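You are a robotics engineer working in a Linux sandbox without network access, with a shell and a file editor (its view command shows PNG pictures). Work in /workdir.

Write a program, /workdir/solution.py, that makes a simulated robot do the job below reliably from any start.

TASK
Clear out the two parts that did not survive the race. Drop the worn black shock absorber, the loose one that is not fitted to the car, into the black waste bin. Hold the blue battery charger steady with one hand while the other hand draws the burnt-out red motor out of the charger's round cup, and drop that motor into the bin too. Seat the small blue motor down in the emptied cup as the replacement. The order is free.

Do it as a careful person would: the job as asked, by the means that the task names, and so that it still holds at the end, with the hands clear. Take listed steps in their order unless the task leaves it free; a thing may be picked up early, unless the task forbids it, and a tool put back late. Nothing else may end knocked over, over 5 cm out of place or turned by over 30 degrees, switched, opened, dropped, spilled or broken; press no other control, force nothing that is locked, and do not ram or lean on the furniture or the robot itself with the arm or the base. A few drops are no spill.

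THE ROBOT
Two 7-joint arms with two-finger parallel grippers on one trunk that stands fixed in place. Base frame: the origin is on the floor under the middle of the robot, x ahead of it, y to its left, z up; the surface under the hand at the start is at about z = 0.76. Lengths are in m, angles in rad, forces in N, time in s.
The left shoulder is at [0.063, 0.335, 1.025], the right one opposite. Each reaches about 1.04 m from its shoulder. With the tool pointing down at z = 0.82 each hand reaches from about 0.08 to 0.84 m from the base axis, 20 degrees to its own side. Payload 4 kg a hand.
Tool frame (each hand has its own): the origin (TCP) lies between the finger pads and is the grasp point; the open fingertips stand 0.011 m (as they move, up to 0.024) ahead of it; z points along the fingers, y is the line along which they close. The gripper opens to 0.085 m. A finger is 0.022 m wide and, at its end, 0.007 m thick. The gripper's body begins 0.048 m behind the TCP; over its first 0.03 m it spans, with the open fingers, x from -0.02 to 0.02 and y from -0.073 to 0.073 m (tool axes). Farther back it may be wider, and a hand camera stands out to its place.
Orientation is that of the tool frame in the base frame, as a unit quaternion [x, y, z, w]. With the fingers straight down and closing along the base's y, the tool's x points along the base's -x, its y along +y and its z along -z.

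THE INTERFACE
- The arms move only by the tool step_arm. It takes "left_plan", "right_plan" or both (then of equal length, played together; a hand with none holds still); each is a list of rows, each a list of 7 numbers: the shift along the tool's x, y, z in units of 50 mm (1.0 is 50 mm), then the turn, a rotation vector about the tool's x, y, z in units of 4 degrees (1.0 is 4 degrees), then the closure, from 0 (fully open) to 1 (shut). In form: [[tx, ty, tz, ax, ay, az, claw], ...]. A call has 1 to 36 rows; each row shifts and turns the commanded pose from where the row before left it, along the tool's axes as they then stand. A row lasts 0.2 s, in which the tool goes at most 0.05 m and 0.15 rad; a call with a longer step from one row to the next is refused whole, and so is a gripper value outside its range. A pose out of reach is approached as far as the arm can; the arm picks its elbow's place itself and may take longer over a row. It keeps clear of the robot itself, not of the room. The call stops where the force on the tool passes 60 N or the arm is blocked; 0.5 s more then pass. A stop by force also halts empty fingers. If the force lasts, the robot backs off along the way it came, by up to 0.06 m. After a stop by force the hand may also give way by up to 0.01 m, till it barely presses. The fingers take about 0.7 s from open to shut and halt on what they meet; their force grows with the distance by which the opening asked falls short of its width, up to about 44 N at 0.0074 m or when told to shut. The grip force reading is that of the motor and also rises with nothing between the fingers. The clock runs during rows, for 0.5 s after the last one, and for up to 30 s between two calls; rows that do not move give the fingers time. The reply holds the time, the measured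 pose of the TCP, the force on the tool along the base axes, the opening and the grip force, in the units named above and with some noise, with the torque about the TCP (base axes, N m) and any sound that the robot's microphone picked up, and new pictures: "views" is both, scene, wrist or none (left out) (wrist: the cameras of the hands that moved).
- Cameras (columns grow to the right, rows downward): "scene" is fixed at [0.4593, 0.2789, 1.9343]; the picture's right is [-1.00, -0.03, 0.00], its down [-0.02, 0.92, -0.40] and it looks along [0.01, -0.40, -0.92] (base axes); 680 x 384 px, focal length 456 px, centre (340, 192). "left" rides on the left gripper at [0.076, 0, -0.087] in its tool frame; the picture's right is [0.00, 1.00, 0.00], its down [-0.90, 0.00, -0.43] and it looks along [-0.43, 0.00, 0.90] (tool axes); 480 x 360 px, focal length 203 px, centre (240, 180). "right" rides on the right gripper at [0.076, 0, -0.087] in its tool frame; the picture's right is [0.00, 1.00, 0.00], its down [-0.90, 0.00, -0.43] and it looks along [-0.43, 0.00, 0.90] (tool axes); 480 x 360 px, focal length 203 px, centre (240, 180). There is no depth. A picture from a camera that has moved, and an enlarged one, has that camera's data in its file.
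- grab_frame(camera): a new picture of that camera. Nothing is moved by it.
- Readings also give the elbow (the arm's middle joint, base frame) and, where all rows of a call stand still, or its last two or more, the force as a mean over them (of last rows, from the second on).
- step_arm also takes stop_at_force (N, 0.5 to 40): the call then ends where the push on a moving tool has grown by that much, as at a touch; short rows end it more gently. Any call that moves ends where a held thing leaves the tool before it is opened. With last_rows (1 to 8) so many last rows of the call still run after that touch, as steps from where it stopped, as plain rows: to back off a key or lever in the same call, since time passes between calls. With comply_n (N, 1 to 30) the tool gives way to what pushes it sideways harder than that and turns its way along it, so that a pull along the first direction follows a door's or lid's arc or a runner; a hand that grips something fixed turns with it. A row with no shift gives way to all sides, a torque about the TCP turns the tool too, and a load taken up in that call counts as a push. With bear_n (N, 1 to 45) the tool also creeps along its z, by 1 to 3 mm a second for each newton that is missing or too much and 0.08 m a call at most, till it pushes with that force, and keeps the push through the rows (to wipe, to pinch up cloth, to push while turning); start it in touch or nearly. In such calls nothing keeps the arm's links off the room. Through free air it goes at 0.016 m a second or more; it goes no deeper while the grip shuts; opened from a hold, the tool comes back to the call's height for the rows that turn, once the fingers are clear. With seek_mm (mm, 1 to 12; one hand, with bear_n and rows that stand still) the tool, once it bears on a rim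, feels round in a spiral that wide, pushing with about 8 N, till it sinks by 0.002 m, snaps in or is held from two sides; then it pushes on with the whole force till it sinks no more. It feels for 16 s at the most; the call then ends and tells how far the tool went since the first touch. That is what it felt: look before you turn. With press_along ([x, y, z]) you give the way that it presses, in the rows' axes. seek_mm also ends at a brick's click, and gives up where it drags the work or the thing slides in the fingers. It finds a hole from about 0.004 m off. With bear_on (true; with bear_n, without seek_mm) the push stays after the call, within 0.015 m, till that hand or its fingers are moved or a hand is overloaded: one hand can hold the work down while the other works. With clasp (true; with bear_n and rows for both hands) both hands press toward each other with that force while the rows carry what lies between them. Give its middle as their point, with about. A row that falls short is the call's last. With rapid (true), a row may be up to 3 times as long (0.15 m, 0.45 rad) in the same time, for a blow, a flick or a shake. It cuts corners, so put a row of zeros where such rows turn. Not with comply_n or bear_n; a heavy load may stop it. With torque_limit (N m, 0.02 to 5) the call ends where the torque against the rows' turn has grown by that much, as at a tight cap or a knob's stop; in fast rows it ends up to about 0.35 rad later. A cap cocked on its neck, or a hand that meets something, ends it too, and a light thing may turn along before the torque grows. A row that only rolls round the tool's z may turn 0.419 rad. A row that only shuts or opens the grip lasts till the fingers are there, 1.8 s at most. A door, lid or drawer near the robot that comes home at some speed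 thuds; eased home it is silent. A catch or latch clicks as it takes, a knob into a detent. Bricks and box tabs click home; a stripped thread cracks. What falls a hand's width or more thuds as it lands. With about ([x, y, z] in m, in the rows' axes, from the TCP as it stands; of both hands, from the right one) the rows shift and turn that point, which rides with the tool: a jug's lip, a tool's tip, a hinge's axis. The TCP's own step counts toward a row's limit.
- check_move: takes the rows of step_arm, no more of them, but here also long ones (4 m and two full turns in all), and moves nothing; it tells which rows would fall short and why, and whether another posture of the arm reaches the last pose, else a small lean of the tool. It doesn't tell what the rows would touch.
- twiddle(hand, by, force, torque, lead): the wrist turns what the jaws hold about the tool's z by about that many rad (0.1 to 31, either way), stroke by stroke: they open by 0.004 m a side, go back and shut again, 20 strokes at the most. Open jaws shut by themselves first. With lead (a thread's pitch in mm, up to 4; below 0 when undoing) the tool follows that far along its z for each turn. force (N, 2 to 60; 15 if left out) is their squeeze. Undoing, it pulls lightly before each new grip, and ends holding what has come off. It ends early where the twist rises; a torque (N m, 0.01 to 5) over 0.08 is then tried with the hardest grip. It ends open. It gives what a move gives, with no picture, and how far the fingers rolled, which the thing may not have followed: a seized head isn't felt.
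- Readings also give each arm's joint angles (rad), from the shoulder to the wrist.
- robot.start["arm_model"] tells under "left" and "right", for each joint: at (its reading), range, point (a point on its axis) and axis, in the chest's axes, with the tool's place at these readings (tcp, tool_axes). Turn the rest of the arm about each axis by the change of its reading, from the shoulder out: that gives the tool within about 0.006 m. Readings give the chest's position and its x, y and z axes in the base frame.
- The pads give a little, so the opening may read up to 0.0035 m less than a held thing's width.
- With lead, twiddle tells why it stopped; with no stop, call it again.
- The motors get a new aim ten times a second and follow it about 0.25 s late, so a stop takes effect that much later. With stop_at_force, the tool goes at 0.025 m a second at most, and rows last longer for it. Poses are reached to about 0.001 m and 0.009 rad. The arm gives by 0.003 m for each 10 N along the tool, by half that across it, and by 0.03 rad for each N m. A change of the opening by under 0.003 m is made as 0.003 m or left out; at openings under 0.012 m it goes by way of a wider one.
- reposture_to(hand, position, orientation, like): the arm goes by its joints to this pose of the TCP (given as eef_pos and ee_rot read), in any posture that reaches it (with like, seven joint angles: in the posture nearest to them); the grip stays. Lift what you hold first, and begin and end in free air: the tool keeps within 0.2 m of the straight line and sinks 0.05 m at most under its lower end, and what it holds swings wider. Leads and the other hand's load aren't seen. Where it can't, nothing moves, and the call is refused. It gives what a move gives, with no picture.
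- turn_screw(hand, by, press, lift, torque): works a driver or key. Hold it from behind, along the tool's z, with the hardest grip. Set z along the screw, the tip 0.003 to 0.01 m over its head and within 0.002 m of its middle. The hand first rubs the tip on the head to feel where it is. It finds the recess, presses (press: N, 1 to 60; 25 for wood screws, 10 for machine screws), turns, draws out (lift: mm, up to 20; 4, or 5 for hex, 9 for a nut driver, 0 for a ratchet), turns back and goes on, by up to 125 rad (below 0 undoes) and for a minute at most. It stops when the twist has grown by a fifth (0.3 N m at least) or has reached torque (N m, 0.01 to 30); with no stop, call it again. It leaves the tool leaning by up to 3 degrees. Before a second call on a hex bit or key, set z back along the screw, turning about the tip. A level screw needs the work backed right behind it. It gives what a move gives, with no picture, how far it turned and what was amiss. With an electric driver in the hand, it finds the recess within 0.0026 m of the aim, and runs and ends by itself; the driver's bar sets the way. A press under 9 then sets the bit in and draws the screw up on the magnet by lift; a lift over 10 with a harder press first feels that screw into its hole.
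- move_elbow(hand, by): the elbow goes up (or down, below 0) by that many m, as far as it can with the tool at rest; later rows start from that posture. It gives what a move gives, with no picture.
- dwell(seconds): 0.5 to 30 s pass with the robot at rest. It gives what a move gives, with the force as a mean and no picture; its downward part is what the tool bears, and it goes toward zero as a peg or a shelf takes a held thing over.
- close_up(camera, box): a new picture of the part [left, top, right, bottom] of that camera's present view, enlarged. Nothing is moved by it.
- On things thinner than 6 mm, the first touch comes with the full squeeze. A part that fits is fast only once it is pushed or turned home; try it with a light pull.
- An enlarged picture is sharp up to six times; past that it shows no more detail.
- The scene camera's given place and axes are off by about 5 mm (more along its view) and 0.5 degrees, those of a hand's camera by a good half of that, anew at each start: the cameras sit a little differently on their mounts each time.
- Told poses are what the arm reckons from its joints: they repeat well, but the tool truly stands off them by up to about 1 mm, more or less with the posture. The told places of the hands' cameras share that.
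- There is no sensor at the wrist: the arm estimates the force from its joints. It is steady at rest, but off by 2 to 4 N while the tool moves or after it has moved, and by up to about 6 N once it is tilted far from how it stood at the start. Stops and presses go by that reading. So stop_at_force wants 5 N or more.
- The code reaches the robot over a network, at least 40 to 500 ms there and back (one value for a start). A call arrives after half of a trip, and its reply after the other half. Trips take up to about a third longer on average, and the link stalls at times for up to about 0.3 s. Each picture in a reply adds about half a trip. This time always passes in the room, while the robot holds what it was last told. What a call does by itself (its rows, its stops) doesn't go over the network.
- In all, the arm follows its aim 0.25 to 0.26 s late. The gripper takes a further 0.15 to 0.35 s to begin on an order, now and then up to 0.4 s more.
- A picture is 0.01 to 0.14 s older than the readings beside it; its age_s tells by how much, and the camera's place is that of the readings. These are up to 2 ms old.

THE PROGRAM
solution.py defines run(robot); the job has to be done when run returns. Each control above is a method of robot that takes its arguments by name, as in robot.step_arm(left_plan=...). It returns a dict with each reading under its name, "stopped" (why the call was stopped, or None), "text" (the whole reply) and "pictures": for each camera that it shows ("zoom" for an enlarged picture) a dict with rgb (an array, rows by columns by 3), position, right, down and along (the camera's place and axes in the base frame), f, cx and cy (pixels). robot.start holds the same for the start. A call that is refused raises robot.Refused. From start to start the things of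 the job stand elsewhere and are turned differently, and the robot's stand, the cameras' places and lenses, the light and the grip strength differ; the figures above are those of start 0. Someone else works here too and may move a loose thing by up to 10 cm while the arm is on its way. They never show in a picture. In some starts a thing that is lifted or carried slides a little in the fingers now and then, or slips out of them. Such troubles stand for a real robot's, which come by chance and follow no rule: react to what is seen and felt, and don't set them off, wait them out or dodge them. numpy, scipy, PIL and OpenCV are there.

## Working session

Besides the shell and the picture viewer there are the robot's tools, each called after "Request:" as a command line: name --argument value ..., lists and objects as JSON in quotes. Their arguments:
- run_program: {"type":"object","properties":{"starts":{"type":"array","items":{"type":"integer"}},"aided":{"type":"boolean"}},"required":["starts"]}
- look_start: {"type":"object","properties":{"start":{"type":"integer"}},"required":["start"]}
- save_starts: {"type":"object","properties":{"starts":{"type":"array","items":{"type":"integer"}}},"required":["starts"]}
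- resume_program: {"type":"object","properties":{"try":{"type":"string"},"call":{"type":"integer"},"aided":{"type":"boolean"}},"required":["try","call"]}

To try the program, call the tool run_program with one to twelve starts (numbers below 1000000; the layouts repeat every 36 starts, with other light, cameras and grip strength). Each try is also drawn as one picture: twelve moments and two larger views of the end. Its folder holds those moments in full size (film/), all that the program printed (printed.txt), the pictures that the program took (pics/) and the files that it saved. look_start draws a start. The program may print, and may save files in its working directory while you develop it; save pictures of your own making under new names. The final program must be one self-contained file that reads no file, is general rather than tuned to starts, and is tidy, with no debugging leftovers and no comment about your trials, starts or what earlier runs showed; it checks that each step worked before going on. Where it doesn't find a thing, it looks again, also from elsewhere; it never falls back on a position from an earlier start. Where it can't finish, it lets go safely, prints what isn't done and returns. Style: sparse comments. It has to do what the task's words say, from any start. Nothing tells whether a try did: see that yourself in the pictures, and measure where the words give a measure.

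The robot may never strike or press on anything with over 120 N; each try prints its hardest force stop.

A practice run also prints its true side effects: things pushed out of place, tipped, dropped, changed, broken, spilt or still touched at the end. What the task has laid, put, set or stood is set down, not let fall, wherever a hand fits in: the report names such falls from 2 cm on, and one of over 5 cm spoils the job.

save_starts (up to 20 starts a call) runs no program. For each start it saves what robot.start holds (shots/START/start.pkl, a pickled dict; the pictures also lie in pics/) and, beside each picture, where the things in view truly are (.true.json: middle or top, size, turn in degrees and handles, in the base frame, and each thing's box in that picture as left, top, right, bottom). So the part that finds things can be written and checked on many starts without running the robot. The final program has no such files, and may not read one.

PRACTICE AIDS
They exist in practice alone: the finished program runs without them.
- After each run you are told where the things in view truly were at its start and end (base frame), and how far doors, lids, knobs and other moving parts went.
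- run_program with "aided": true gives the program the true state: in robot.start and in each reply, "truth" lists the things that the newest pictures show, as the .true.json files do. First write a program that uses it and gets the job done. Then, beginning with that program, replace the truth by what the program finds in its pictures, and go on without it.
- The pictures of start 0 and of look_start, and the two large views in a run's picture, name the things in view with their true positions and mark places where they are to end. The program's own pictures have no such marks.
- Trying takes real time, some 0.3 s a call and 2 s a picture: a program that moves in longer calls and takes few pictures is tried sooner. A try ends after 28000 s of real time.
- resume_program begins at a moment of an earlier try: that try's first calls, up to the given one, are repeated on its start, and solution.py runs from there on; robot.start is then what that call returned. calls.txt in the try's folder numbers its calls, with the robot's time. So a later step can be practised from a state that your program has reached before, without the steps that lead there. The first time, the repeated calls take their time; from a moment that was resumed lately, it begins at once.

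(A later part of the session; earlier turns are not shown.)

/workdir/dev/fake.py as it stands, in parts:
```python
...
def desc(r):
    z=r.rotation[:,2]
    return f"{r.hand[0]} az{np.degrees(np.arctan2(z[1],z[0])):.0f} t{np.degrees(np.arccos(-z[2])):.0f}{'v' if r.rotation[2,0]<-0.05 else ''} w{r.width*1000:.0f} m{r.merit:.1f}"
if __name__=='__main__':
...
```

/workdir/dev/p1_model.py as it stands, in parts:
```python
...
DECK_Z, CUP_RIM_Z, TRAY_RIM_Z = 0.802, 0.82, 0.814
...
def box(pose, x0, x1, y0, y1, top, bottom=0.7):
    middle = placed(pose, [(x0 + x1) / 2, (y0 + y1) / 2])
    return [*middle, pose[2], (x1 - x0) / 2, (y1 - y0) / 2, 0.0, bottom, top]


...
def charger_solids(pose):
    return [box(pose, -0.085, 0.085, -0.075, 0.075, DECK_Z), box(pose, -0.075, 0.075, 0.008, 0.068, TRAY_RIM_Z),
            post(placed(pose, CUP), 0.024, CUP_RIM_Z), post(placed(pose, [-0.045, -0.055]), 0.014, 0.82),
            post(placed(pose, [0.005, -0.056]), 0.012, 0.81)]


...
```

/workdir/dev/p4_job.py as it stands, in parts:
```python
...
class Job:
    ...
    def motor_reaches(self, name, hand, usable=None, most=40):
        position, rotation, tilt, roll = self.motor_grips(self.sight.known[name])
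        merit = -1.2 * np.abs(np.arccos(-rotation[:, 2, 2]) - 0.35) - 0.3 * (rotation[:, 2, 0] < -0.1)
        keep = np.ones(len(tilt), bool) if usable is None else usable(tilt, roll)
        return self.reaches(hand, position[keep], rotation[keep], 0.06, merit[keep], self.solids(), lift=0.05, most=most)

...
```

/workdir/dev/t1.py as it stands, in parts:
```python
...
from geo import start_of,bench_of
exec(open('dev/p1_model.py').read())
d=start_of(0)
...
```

```bash
cd /workdir && python3 - <<'EOF'
s=open('dev/p1_model.py').read()
s=s.replace("""    return [box(pose, -0.085, 0.085, -0.075, 0.075, DECK_Z), box(pose, -0.075, 0.075, 0.008, 0.068, TRAY_RIM_Z),
""","""    walls = ((-0.075, 0.075, 0.008, 0.011), (-0.075, 0.075, 0.065, 0.068),
             (-0.075, -0.072, 0.008, 0.068), (0.072, 0.075, 0.008, 0.068))
    return [box(pose, -0.085, 0.085, -0.075, 0.075, DECK_Z), *(box(pose, *wall, TRAY_RIM_Z) for wall in walls),
""")
open('dev/p1_model.py','w').write(s)
s=open('dev/p4_job.py').read()
s=s.replace("np.abs(np.arccos(-rotation[:, 2, 2]) - 0.35)","np.abs(np.arccos(np.clip(-rotation[:, 2, 2], -1, 1)) - 0.35)")
open('dev/p4_job.py','w').write(s)
EOF
sed -i 's/np.arccos(-z\[2\])/np.arccos(min(1,-z[2]))/' dev/fake.py
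cat > dev/allfake.sh <<'EOF'
export OMP_NUM_THREADS=1 OPENBLAS_NUM_THREADS=1; cd /workdir; python3 dev/fake.py $(seq 0 17) > /tmp/f1.txt 2>&1 & python3 dev/fake.py $(seq 18 35) > /tmp/f2.txt 2>&1; wait; cat /tmp/f1.txt /tmp/f2.txt
EOF
bash dev/allfake.sh
```

```text
0 r az96 t25 w22 m5.9 | l az-150 t20 w60 m1.6 | l az-10 t20 w60 m1.5 | l az-65 t45 w36 m0.2 calls 45 15s
1 l az3 t5v w22 m6.1 | r az80 t20 w60 m1.6 | l az-70 t20 w60 m1.6 | l az-65 t45 w36 m0.2 calls 46 13s
2 l az113 t5v w22 m6.1 | r az60 t20 w60 m1.6 | l az-30 t25 w60 m1.5 | l az-65 t40 w36 m0.3 calls 46 15s
3 l az167 t5v w22 m6.3 | r az120 t20 w60 m1.6 | l az-20 t20 w60 m1.6 | r az60 t25 w46 m0.5 calls 43 15s
4 l az9 t5v w22 m5.6 | r az60 t20 w60 m1.6 | l az0 t50 w60 m0.9 | l az-60 t55 w36 m-0.2 calls 46 10s
5 r az41 t5v w22 m6.4 | l az-160 t20 w60 m1.6 | l az20 t70 w60 m-0.2 | l az-65 t55 w36 m-0.0 calls 54 14s
6 r az95 t5v w22 m6.3 | l az-100 t20 w60 m1.6 | l az0 t25 w60 m1.4 | r az55 t35 w36 m-0.3 calls 48 13s
7 r az89 t40 w22 m5.5 | l az-150 t20 w60 m1.6 | l az-10 t25 w60 m1.4 | l az-60 t50 w36 m-0.1 calls 45 14s
8 r az0 t0 w22 m6.2 | l az-60 t20 w60 m1.6 | l az-120 t25v w60 m1.1 | l az0 t0 w56 m2.1 calls 45 15s
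9 r az0 t0 w22 m6.2 | l az-120 t20 w60 m1.6 | l az-30 t40 w60 m1.1 | r az50 t35 w56 m-0.3 calls 46 14s
10 l az0 t0 w22 m6.1 | r az70 t20 w60 m1.5 | l az-50 t20 w60 m1.6 | l az-65 t45 w36 m0.2 calls 46 16s
11 l az-140 t5v w22 m6.4 | r az130 t20 w60 m1.6 | l az0 t20 w60 m1.6 | l az-60 t55 w36 m-0.2 calls 43 14s
12 l az-169 t5v w22 m6.3 | r az120 t20 w60 m1.6 | l az40 t35 w60 m1.3 | r az60 t30 w36 m0.3 calls 46 14s
13 l az146 t5v w22 m6.2 | r az100 t20 w60 m1.6 | l az20 t25 w60 m1.5 | l az-65 t50 w36 m0.1 calls 45 15s
14 l az175 t5v w22 m6.2 | r az130 t20 w60 m1.6 | l az20 t20 w60 m1.6 | r az65 t30 w36 m0.3 calls 46 16s
15 l az-128 t5v w22 m6.4 | r az170 t20 w60 m1.6 | l az30 t50 w60 m0.6 | !!clear_shock: no hand can get at the shock absorber calls 35 14s
16 l az180 t5v w22 m6.3 | r az110 t20 w60 m1.6 | l az0 t25 w60 m1.5 | r az60 t30 w36 m0.3 calls 46 13s
17 r az-0 t5v w22 m6.3 | l az-80 t20 w60 m1.6 | l az-50 t25v w60 m0.8 | r az0 t0 w56 m2.1 calls 50 17s
18 r az0 t0 w22 m6.3 | l az-130 t20 w60 m1.6 | l az10 t25 w60 m1.5 | l az-65 t50 w36 m0.1 calls 48 16s
19 r az69 t5v w22 m6.4 | l az-140 t20 w60 m1.6 | l az20 t40 w60 m0.9 | r az55 t30 w46 m0.1 calls 55 18s
20 r az-180 t5v w22 m6.2 | l az-130 t20 w60 m1.6 | l az10 t45 w60 m0.7 | r az60 t30 w36 m0.3 calls 45 17s
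21 l az157 t5v w22 m6.3 | r az110 t20 w60 m1.6 | l az-10 t20 w60 m1.6 | l az-65 t35 w36 m0.3 calls 45 14s
22 l az159 t5v w22 m6.2 | r az110 t20 w60 m1.6 | l az0 t40 w60 m0.6 | r az60 t30 w36 m0.2 calls 45 14s
23 l az163 t5v w22 m6.3 | r az110 t20 w60 m1.6 | l az-20 t25 w60 m1.5 | l az-55 t55 w46 m-0.5 calls 44 14s
24 l az113 t5v w22 m6.1 | r az10 t20 w60 m1.6 | l az-40 t20 w60 m1.6 | l az-65 t45 w36 m0.2 calls 44 16s
25 l az-147 t5v w22 m6.4 | r az80 t20 w60 m1.6 | l az10 t20 w60 m1.6 | l az-65 t45 w36 m0.2 calls 44 14s
26 r az36 t5v w22 m6.4 | l az-130 t20 w60 m1.6 | l az0 t40 w60 m0.5 | l az-65 t40 w36 m0.3 calls 48 15s
27 r az3 t5v w22 m6.3 | l az-110 t20 w60 m1.6 | l az30 t65 w60 m0.3 | l az-60 t50 w36 m-0.1 calls 47 12s
28 r az77 t5v w22 m6.4 | l az-130 t20 w60 m1.6 | l az30 t30 w60 m1.4 | l az-65 t40 w36 m0.3 calls 48 15s
      SHORT right [ 0.93  0.55  0.09  0.53 -0.06  2.04  2.26]
29 r az69 t55 w22 m4.8 | l az160 t20 w60 m1.6 | l az30 t60 w60 m0.0 | l az-65 t35 w36 m0.3 calls 47 12s
30 r az0 t0 w22 m6.3 | l az-150 t20 w60 m1.6 | l az-70 t20 w60 m1.6 | l az-65 t45 w36 m0.2 calls 47 16s
31 l az0 t0 w22 m6.3 | r az140 t20 w60 m1.6 | l az-40 t20 w60 m1.6 | l az-65 t45 w36 m0.2 calls 44 16s
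32 l az152 t5v w22 m6.2 | r az100 t20 w60 m1.6 | l az20 t35 w60 m1.3 | l az-65 t45 w36 m0.2 calls 46 16s
33 r az91 t30 w22 m5.5 | l az-140 t20 w60 m1.6 | l az-60 t20 w60 m1.6 | l az-65 t40 w36 m0.3 calls 47 16s
34 r az58 t5v w22 m6.4 | l az-150 t20 w60 m1.6 | !!clear_red: the right arm cannot make way | l az-20 t25 w60 m1.5 | !!seat_blue: the left hand cannot bring the blue motor there | l az-65 t45 w36 m0.2 calls 45 17s
35 l az8 t5v w22 m6.0 | r az80 t20 w60 m1.6 | l az-10 t50 w60 m0.9 | l az-45 t55 w56 m-1.1 calls 45 10s
```

```bash
cd /workdir && cat dev/p1_model.py dev/p2_pilot.py dev/p4_job.py dev/aided.py > solution.py
```

```text
(no output)
```

Request:
run_program --starts '[0,1,5,8]' --aided true

```text
start 0: the program ran to its end; ended at 168 s after 94 calls; force stops 0; side effects: none; picture: runs/008_start0/film.png
truly, at the start (base frame, m): shock absorber middle [0.834, -0.078, 0.781], turned -90.0 degrees; waste bin middle [0.415, -0.238, 0.895], turned -76.0 degrees; battery charger middle [0.609, 0.106, 0.79], turned -174.0 degrees; electric motor middle [0.552, 0.121, 0.829], turned -174.0 degrees; electric motor middle [0.864, 0.167, 0.8], turned -70.0 degrees; charger motor cup top [0.552, 0.121, 0.802], turned -174.0 degrees
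truly, at the end (base frame, m): shock absorber middle [0.418, -0.281, 0.772], turned -25.0 degrees; waste bin middle [0.39, -0.247, 0.895], turned -74.0 degrees; battery charger middle [0.609, 0.106, 0.79], turned -173.0 degrees; electric motor middle [0.337, -0.203, 0.782], turned -59.0 degrees; electric motor middle [0.552, 0.12, 0.829], turned -73.0 degrees; charger motor cup top [0.552, 0.121, 0.802], turned -173.0 degrees; front left car wheel middle [0.644, -0.326, 0.793], turned to -0.0 degrees (shut 0.0, open 360.0); front suspension arm middle [0.645, -0.291, 0.782], turned to -0.0 degrees (shut 0.0, open 6.0); battery charger cord middle [0.539, -0.021, 0.789]; front right car wheel middle [0.656, -0.177, 0.793], turned to -0.0 degrees (shut 0.0, open 360.0); front suspension arm middle [0.651, -0.212, 0.782], turned to -0.0 degrees (shut 0.0, open 6.0); kitchen scale middle [0.32, -0.55, 0.769], turned -90.0 degrees
truly, parts that move: charger mode dial turns from 0 (shut) to 120 (open) degrees: 0 at the start, 0 to 0 on the way, 0 at the end; charger start key slides from 0 (shut) to 2 (open) mm: -0 at the start, -0 to -0 on the way, -0 at the end; front right car wheel turns from 0 (shut) to 360 (open) degrees: -0 at the start, -0 to -0 on the way, -0 at the end; motor shaft turns from 0 (shut) to 360 (open) degrees: -0 at the start, -0 to -0 on the way, -0 at the end; motor shaft turns from 0 (shut) to 360 (open) degrees: -0 at the start, -0 to -0 on the way, -0 at the end; motor shaft turns from 0 (shut) to 360 (open) degrees: -0 at the start, -0 to -0 on the way, -0 at the end; motor shaft turns from 0 (shut) to 360 (open) degrees: -0 at the start, -0 to -0 on the way, -0 at the end; motor shaft turns from 0 (shut) to 360 (open) degrees: -0 at the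 start, -0 to -0 on the way, -0 at the end
15 -0.238] -> [0.39, -0.247, 0.895] -74.0 0 t 56.7
   # grab_frame 56.7 ['taken']
clear_red ok 56.7 7
   # grab_frame 71.1 ['taken']
   no shaft {'name': 'electric motor', 'centre': [0.337, -0.205, 0.782], 'size': [0.036, 0.036, 0.054], 'yaw': -59.0, 'tilt': 90, 'foot_top_z': [0.759, 0.805]}
   no shaft {'name': 'electric motor', 'centre': [0.337, -0.205, 0.782], 'size': [0.036, 0.036, 0.054], 'yaw': -59.0, 'tilt': 90, 'foot_top_z': [0.759, 0.805]}
   # step_arm 84.9 ['stopped in row 8 (left hand): the held thing left the tool; the commanded pose is now the measured one']
   LOST blue [0.674  0.2471 0.8697] 87.6
   # grab_frame 87.6 ['taken']
   no shaft {'name': 'electric motor', 'centre': [0.337, -0.205, 0.782], 'size': [0.036, 0.036, 0.054], 'yaw': -59.0, 'tilt': 90, 'foot_top_z': [0.759, 0.805]}
   MOVED blue [0.674  0.2471] -> [0.731, 0.224, 0.787] -69.0 0 t 87.6
   # grab_frame 87.6 ['taken']
   no shaft {'name': 'electric motor', 'centre': [0.337, -0.205, 0.782], 'size': [0.036, 0.036, 0.054], 'yaw': -59.0, 'tilt': 90, 'foot_top_z': [0.759, 0.805]}
   # grab_frame 87.6 ['taken']
seat_blue TROUBLE the blue motor slipped out of the fingers 87.6
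   # grab_frame 96.3 ['taken']
   # grab_frame 112.2 ['taken']
   in hand [1.2 0.4 0.7] 0
   # grab_frame 113.9 ['taken']
   # step_arm 116.8 ["stopped in row 5 (left hand): the force on the tool changed by as much as was asked; the commanded pose now lies on the row's line, as far along as the tool got"]
seat [ 0.00038609 -0.0006931   0.00041114] [-2.   1.8  1.5]
   # grab_frame 119.8 ['taken']
seat_blue ok 119.8 24
   # grab_frame 129.2 ['taken']
   # step_arm 138.4 ['stopped in row 4 (left hand): the held thing left the tool; the commanded pose is now the measured one']
   LOST shock [ 0.8278 -0.0615  0.8396] 141.1
   # grab_frame 141.1 ['taken']
   # grab_frame 141.1 ['taken']
   # grab_frame 141.1 ['taken']
clear_shock TROUBLE the shock absorber slipped out of the fingers 141.1
   # grab_frame 146.7 ['taken']
   # grab_frame 163.2 ['taken']
   # grab_frame 163.2 ['taken']
   # step_arm 165.7 ['heard: thud']
   # grab_frame 166.8 ['taken']
   no shaft {'name': 'electric motor', 'centre': [0.337, -0.203, 0.782], 'size': [0.036, 0.036, 0.054], 'yaw': -59.0, 'tilt': 90, 'foot_top_z': [0.76, 0.804]}
   # grab_frame 166.8 ['taken']
   no shaft {'name': 'electric motor', 'centre': [0.337, -0.203, 0.782], 'size': [0.036, 0.036, 0.054], 'yaw': -59.0, 'tilt': 90, 'foot_top_z': [0.76, 0.804]}
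clear_shock ok 166.8 27

start 1: the program ran to its end; ended at 117 s after 67 calls; force stops 0; side effects: none; picture: runs/008_start1/film.png
truly, at the start (base frame, m): shock absorber middle [0.834, -0.078, 0.781], turned -90.0 degrees; waste bin middle [0.324, -0.133, 0.895], turned 13.0 degrees; battery charger middle [0.605, 0.164, 0.79], turned 3.0 degrees; electric motor middle [0.661, 0.145, 0.829], turned 3.0 degrees; electric motor middle [0.796, 0.13, 0.8], turned 3.0 degrees; charger motor cup top [0.661, 0.145, 0.802], turned 3.0 degrees
truly, at the end (base frame, m): shock absorber middle [0.362, -0.18, 0.772], turned -135.0 degrees; waste bin middle [0.309, -0.119, 0.895], turned 13.0 degrees; battery charger middle [0.605, 0.164, 0.79], turned 3.0 degrees; electric motor middle [0.289, -0.128, 0.782], turned 32.0 degrees; electric motor middle [0.661, 0.145, 0.829], turned 3.0 degrees; charger motor cup top [0.661, 0.145, 0.802], turned 3.0 degrees; battery charger cord middle [0.692, 0.221, 0.81]; charger start key middle [0.613, 0.109, 0.802], slid to -0.0 (shut 0.0, open 0.002); charger mode dial middle [0.563, 0.108, 0.81], turned to 0.0 degrees (shut 0.0, open 120.0); charger plug middle [0.72, 0.257, 0.781], turned -88.0 degrees; battery pack middle [0.668, 0.37, 0.771], turned -82.0 degrees; sponge middle [0.59, 0.38, 0.776]; plastic pit board middle [0.89, 0.077, 0.767], turned -90.0 degrees; paint brush middle [0.5, 0.39, 0.768], turned -90.0 degrees; digital caliper middle [0.884, 0.013, 0.805], turned -90.0 degrees; 10 mm ball bearing middle [0.888, 0.333, 0.774], turned -90.0 degrees
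truly, parts that move: charger mode dial turns from 0 (shut) to 120 (open) degrees: 0 at the start, 0 to 0 on the way, 0 at the end; lower washers drawer slides from 0 (shut) to 125 (open) mm: 0 at the start, 0 to 0 on the way, 0 at the end; upper bearings drawer slides from 0 (shut) to 125 (open) mm: 0 at the start, 0 to 0 on the way, 0 at the end; charger start key slides from 0 (shut) to 2 (open) mm: -0 at the start, -0 to -0 on the way, -0 at the end; upper washers drawer slides from 0 (shut) to 125 (open) mm: 0 at the start, 0 to 0 on the way, 0 at the end; lower bearings drawer slides from 0 (shut) to 125 (open) mm: 0 at the start, 0 to 0 on the way, 0 at the end; front right car wheel turns from 0 (shut) to 360 (open) degrees: -0 at the start, -0 to -0 on the way, -0 at the end; motor shaft turns from 0 (shut) to 360 (open) degrees: 0 at the start, -3.2 to 0 on the way, 0 at the end
aken']
   no shaft {'name': 'electric motor', 'centre': [0.295, -0.125, 0.782], 'size': [0.036, 0.036, 0.054], 'yaw': 32.0, 'tilt': 90, 'foot_top_z': [0.763, 0.801]}
   no shaft {'name': 'electric motor', 'centre': [0.295, -0.125, 0.782], 'size': [0.036, 0.036, 0.054], 'yaw': 32.0, 'tilt': 90, 'foot_top_z': [0.763, 0.801]}
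   in hand [ 0.6 -0.1  0.1] 0
   # grab_frame 81.4 ['taken']
   no shaft {'name': 'electric motor', 'centre': [0.295, -0.125, 0.782], 'size': [0.036, 0.036, 0.054], 'yaw': 32.0, 'tilt': 90, 'foot_top_z': [0.763, 0.801]}
   no shaft {'name': 'electric motor', 'centre': [0.295, -0.125, 0.782], 'size': [0.036, 0.036, 0.054], 'yaw': 32.0, 'tilt': 90, 'foot_top_z': [0.763, 0.801]}
   # step_arm 84.5 ["stopped in row 5 (left hand): the force on the tool changed by as much as was asked; the commanded pose now lies on the row's line, as far along as the tool got"]
seat [ 8.86857688e-05 -3.40410273e-04  9.40182048e-05] [1.2 0.2 1.2]
   # grab_frame 87.5 ['taken']
   no shaft {'name': 'electric motor', 'centre': [0.295, -0.125, 0.782], 'size': [0.036, 0.036, 0.054], 'yaw': 32.0, 'tilt': 90, 'foot_top_z': [0.763, 0.801]}
   no shaft {'name': 'electric motor', 'centre': [0.295, -0.125, 0.782], 'size': [0.036, 0.036, 0.054], 'yaw': 32.0, 'tilt': 90, 'foot_top_z': [0.763, 0.801]}
seat_blue ok 87.5 12
   # grab_frame 96.5 ['taken']
   no shaft {'name': 'electric motor', 'centre': [0.295, -0.125, 0.782], 'size': [0.036, 0.036, 0.054], 'yaw': 32.0, 'tilt': 90, 'foot_top_z': [0.763, 0.801]}
   no shaft {'name': 'electric motor', 'centre': [0.295, -0.125, 0.782], 'size': [0.036, 0.036, 0.054], 'yaw': 32.0, 'tilt': 90, 'foot_top_z': [0.763, 0.801]}
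   # grab_frame 113.0 ['taken']
   no shaft {'name': 'electric motor', 'centre': [0.295, -0.125, 0.782], 'size': [0.036, 0.036, 0.054], 'yaw': 32.0, 'tilt': 90, 'foot_top_z': [0.763, 0.801]}
   # grab_frame 113.0 ['taken']
   no shaft {'name': 'electric motor', 'centre': [0.295, -0.125, 0.782], 'size': [0.036, 0.036, 0.054], 'yaw': 32.0, 'tilt': 90, 'foot_top_z': [0.763, 0.801]}
   # step_arm 115.4 ['heard: thud']
   # grab_frame 116.5 ['taken']
   no shaft {'name': 'electric motor', 'centre': [0.289, -0.128, 0.782], 'size': [0.036, 0.036, 0.054], 'yaw': 32.0, 'tilt': 90, 'foot_top_z': [0.758, 0.806]}
   # grab_frame 116.5 ['taken']
   no shaft {'name': 'electric motor', 'centre': [0.289, -0.128, 0.782], 'size': [0.036, 0.036, 0.054], 'yaw': 32.0, 'tilt': 90, 'foot_top_z': [0.758, 0.806]}
clear_shock ok 116.5 14

start 5: the program ran to its end; ended at 149 s after 76 calls; force stops 0; side effects: none; picture: runs/008_start5/film.png
truly, at the start (base frame, m): shock absorber middle [0.834, -0.178, 0.781], turned -90.0 degrees; waste bin middle [0.324, -0.306, 0.895], turned 156.0 degrees; battery charger middle [0.601, -0.013, 0.79], turned 131.0 degrees; electric motor middle [0.582, 0.043, 0.829], turned 131.0 degrees; electric motor middle [0.961, 0.116, 0.8], turned 144.0 degrees; charger motor cup top [0.582, 0.043, 0.802], turned 131.0 degrees
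truly, at the end (base frame, m): shock absorber middle [0.316, -0.246, 0.772], turned -100.0 degrees; waste bin middle [0.319, -0.306, 0.895], turned 156.0 degrees; battery charger middle [0.601, -0.013, 0.79], turned 131.0 degrees; electric motor middle [0.276, -0.292, 0.782], turned -121.0 degrees; electric motor middle [0.582, 0.042, 0.829], turned 130.0 degrees; battery charger cord middle [0.455, -0.065, 0.781]; charger plug middle [0.525, -0.092, 0.781], turned -88.0 degrees
truly, parts that move: upper washers drawer slides from 0 (shut) to 125 (open) mm: 0 at the start, 0 to 0 on the way, 0 at the end; lower washers drawer slides from 0 (shut) to 125 (open) mm: 0 at the start, 0 to 0 on the way, 0 at the end; upper wheel nuts drawer slides from 0 (shut) to 125 (open) mm: 0 at the start, 0 to 0 on the way, 0 at the end; charger mode dial turns from 0 (shut) to 120 (open) degrees: 0 at the start, 0 to 0 on the way, 0 at the end; upper bearings drawer slides from 0 (shut) to 125 (open) mm: 0 at the start, 0 to 0 on the way, 0 at the end; lower wheel nuts drawer slides from 0 (shut) to 125 (open) mm: 0 at the start, 0 to 0 on the way, 0 at the end; charger start key slides from 0 (shut) to 2 (open) mm: -0 at the start, -0 to -0 on the way, -0 at the end; front right car wheel turns from 0 (shut) to 360 (open) degrees: -0 at the start, -0 to -0 on the way, -0 at the end
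ab_frame 17.9 ['taken']
   # grab_frame 34.1 ['taken']
   # grab_frame 72.4 ['taken']
   # grab_frame 72.4 ['taken']
   # step_arm 74.7 ['heard: thud']
   # grab_frame 75.8 ['taken']
   # grab_frame 75.8 ['taken']
clear_red ok 75.8 7
   # grab_frame 92.8 ['taken']
   no shaft {'name': 'electric motor', 'centre': [0.276, -0.291, 0.782], 'size': [0.036, 0.036, 0.054], 'yaw': -121.0, 'tilt': 90, 'foot_top_z': [0.762, 0.802]}
   no shaft {'name': 'electric motor', 'centre': [0.276, -0.291, 0.782], 'size': [0.036, 0.036, 0.054], 'yaw': -121.0, 'tilt': 90, 'foot_top_z': [0.762, 0.802]}
   # grab_frame 108.4 ['taken']
   no shaft {'name': 'electric motor', 'centre': [0.276, -0.291, 0.782], 'size': [0.036, 0.036, 0.054], 'yaw': -121.0, 'tilt': 90, 'foot_top_z': [0.762, 0.802]}
   no shaft {'name': 'electric motor', 'centre': [0.276, -0.291, 0.782], 'size': [0.036, 0.036, 0.054], 'yaw': -121.0, 'tilt': 90, 'foot_top_z': [0.762, 0.802]}
   in hand [ 0.2  2.5 -0.2] 0
   # grab_frame 110.2 ['taken']
   no shaft {'name': 'electric motor', 'centre': [0.276, -0.291, 0.782], 'size': [0.036, 0.036, 0.054], 'yaw': -121.0, 'tilt': 90, 'foot_top_z': [0.762, 0.802]}
   no shaft {'name': 'electric motor', 'centre': [0.276, -0.291, 0.782], 'size': [0.036, 0.036, 0.054], 'yaw': -121.0, 'tilt': 90, 'foot_top_z': [0.762, 0.802]}
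   # step_arm 113.3 ["stopped in row 5 (left hand): the force on the tool changed by as much as was asked; the commanded pose now lies on the row's line, as far along as the tool got"]
seat [ 1.60521242e-04 -3.17203526e-04  5.16210060e-06] [ 2.3 -1.2 -0.6]
   # grab_frame 116.3 ['taken']
   no shaft {'name': 'electric motor', 'centre': [0.276, -0.291, 0.782], 'size': [0.036, 0.036, 0.054], 'yaw': -121.0, 'tilt': 90, 'foot_top_z': [0.762, 0.802]}
   no shaft {'name': 'electric motor', 'centre': [0.276, -0.291, 0.782], 'size': [0.036, 0.036, 0.054], 'yaw': -121.0, 'tilt': 90, 'foot_top_z': [0.762, 0.802]}
seat_blue ok 116.3 14
   # grab_frame 128.5 ['taken']
   no shaft {'name': 'electric motor', 'centre': [0.276, -0.291, 0.782], 'size': [0.036, 0.036, 0.054], 'yaw': -121.0, 'tilt': 90, 'foot_top_z': [0.762, 0.802]}
   no shaft {'name': 'electric motor', 'centre': [0.276, -0.291, 0.782], 'size': [0.036, 0.036, 0.054], 'yaw': -121.0, 'tilt': 90, 'foot_top_z': [0.762, 0.802]}
   # grab_frame 144.7 ['taken']
   # grab_frame 144.7 ['taken']
   # step_arm 147.1 ['heard: thud']
   # grab_frame 148.2 ['taken']
   # grab_frame 148.2 ['taken']
clear_shock ok 148.2 16

start 8: the program ran to its end; ended at 117 s after 67 calls; force stops 0; side effects: none; picture: runs/008_start8/film.png
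truly, at the start (base frame, m): shock absorber middle [0.516, 0.028, 0.781], turned 90.0 degrees; waste bin middle [0.947, 0.228, 0.895], turned -104.0 degrees; battery charger middle [0.749, -0.161, 0.79], turned 135.0 degrees; electric motor middle [0.726, -0.107, 0.829], turned 135.0 degrees; electric motor middle [0.408, -0.275, 0.8], turned 28.0 degrees; charger motor cup top [0.726, -0.107, 0.802], turned 135.0 degrees; upper washers drawer middle [0.42, -0.369, 1.008], slid to 0.0 (shut 0.0, open 0.125); lower washers drawer middle [0.42, -0.369, 0.935], slid to 0.0 (shut 0.0, open 0.125); upper wheel nuts drawer middle [0.42, -0.466, 1.008], slid to 0.0 (shut 0.0, open 0.125); hex driver middle [0.363, -0.139, 0.849], turned 86.0 degrees; lower wheel nuts drawer middle [0.42, -0.466, 0.935], slid to 0.0 (shut 0.0, open 0.125); hex driver middle [0.365, -0.119, 0.849], turned 86.0 degrees; upper bearings drawer middle [0.42, -0.369, 0.862], slid to 0.0 (shut 0.0, open 0.125); hex driver middle [0.367, -0.099, 0.849], turned 86.0 degrees; hex driver middle [0.368, -0.078, 0.849], turned 86.0 degrees; hex driver middle [0.373, -0.017, 0.849], turned 86.0 degrees
truly, at the end (base frame, m): shock absorber middle [0.984, 0.223, 0.771], turned -12.0 degrees; waste bin middle [0.939, 0.203, 0.895], turned -102.0 degrees; battery charger middle [0.749, -0.161, 0.79], turned 135.0 degrees; electric motor middle [0.885, 0.24, 0.782], turned 66.0 degrees; electric motor middle [0.726, -0.108, 0.829], turned 72.0 degrees; charger motor cup top [0.726, -0.107, 0.802], turned 135.0 degrees; upper wheel nuts drawer middle [0.42, -0.466, 1.008], slid to 0.0 (shut 0.0, open 0.125); upper washers drawer middle [0.42, -0.369, 1.008], slid to 0.0 (shut 0.0, open 0.125);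 drive pins drawer middle [0.42, -0.563, 1.008], slid to 0.0 (shut 0.0, open 0.125); lower wheel nuts drawer middle [0.42, -0.466, 0.935], slid to 0.0 (shut 0.0, open 0.125); upper screws drawer middle [0.42, -0.66, 1.008], slid to 0.0 (shut 0.0, open 0.125); lower washers drawer middle [0.42, -0.369, 0.935], slid to 0.0 (shut 0.0, open 0.125); shocks drawer middle [0.42, -0.563, 0.935], slid to 0.0 (shut 0.0, open 0.125); lower screws drawer middle [0.42, -0.66, 0.935], slid to 0.0 (shut 0.0, open 0.125); upper spur gears drawer middle [0.42, -0.466, 0.862], slid to 0.0 (shut 0.0, open 0.125); upper bearings drawer middle [0.42, -0.369, 0.862], slid to 0.0 (shut 0.0, open 0.125)
truly, parts that move: upper washers drawer slides from 0 (shut) to 125 (open) mm: 0 at the start, 0 to 0 on the way, 0 at the end; lower washers drawer slides from 0 (shut) to 125 (open) mm: 0 at the start, 0 to 0 on the way, 0 at the end; upper wheel nuts drawer slides from 0 (shut) to 125 (open) mm: 0 at the start, 0 to 0 on the way, 0 at the end; lower wheel nuts drawer slides from 0 (shut) to 125 (open) mm: 0 at the start, 0 to 0 on the way, 0 at the end; upper bearings drawer slides from 0 (shut) to 125 (open) mm: 0 at the start, 0 to 0 on the way, 0 at the end; charger mode dial turns from 0 (shut) to 120 (open) degrees: 0 at the start, 0 to 0 on the way, 0 at the end; charger start key slides from 0 (shut) to 2 (open) mm: -0 at the start, -0 to -0 on the way, -0 at the end; motor shaft turns from 0 (shut) to 360 (open) degrees: -0 at the start, -0 to 12.5 on the way, 0 at the end
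: 90, 'foot_top_z': [0.763, 0.801]}
   no shaft {'name': 'electric motor', 'centre': [0.885, 0.24, 0.782], 'size': [0.036, 0.036, 0.054], 'yaw': 66.0, 'tilt': 90, 'foot_top_z': [0.763, 0.801]}
   # grab_frame 82.8 ['taken']
   no shaft {'name': 'electric motor', 'centre': [0.885, 0.24, 0.782], 'size': [0.036, 0.036, 0.054], 'yaw': 66.0, 'tilt': 90, 'foot_top_z': [0.763, 0.801]}
   no shaft {'name': 'electric motor', 'centre': [0.885, 0.24, 0.782], 'size': [0.036, 0.036, 0.054], 'yaw': 66.0, 'tilt': 90, 'foot_top_z': [0.763, 0.801]}
   in hand [ 1.2  0.6 -0.7] 0
   # grab_frame 83.9 ['taken']
   no shaft {'name': 'electric motor', 'centre': [0.885, 0.24, 0.782], 'size': [0.036, 0.036, 0.054], 'yaw': 66.0, 'tilt': 90, 'foot_top_z': [0.763, 0.801]}
   no shaft {'name': 'electric motor', 'centre': [0.885, 0.24, 0.782], 'size': [0.036, 0.036, 0.054], 'yaw': 66.0, 'tilt': 90, 'foot_top_z': [0.763, 0.801]}
seat [ 0.00048454 -0.00036082 -0.00041601] [-0.6 -0.2  5.9]
   # grab_frame 89.7 ['taken']
   no shaft {'name': 'electric motor', 'centre': [0.885, 0.24, 0.782], 'size': [0.036, 0.036, 0.054], 'yaw': 66.0, 'tilt': 90, 'foot_top_z': [0.763, 0.801]}
   no shaft {'name': 'electric motor', 'centre': [0.885, 0.24, 0.782], 'size': [0.036, 0.036, 0.054], 'yaw': 66.0, 'tilt': 90, 'foot_top_z': [0.763, 0.801]}
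seat_blue ok 89.7 10
   # grab_frame 97.5 ['taken']
   no shaft {'name': 'electric motor', 'centre': [0.885, 0.24, 0.782], 'size': [0.036, 0.036, 0.054], 'yaw': 66.0, 'tilt': 90, 'foot_top_z': [0.763, 0.801]}
   no shaft {'name': 'electric motor', 'centre': [0.885, 0.24, 0.782], 'size': [0.036, 0.036, 0.054], 'yaw': 66.0, 'tilt': 90, 'foot_top_z': [0.763, 0.801]}
   # grab_frame 113.8 ['taken']
   no shaft {'name': 'electric motor', 'centre': [0.885, 0.24, 0.782], 'size': [0.036, 0.036, 0.054], 'yaw': 66.0, 'tilt': 90, 'foot_top_z': [0.763, 0.801]}
   # grab_frame 113.8 ['taken']
   no shaft {'name': 'electric motor', 'centre': [0.885, 0.24, 0.782], 'size': [0.036, 0.036, 0.054], 'yaw': 66.0, 'tilt': 90, 'foot_top_z': [0.763, 0.801]}
   # step_arm 115.3 ['heard: thud']
   # grab_frame 116.3 ['taken']
   no shaft {'name': 'electric motor', 'centre': [0.885, 0.24, 0.782], 'size': [0.036, 0.036, 0.054], 'yaw': 66.0, 'tilt': 90, 'foot_top_z': [0.763, 0.801]}
   # grab_frame 116.3 ['taken']
   no shaft {'name': 'electric motor', 'centre': [0.885, 0.24, 0.782], 'size': [0.036, 0.036, 0.054], 'yaw': 66.0, 'tilt': 90, 'foot_top_z': [0.763, 0.801]}
clear_shock ok 116.3 15
```

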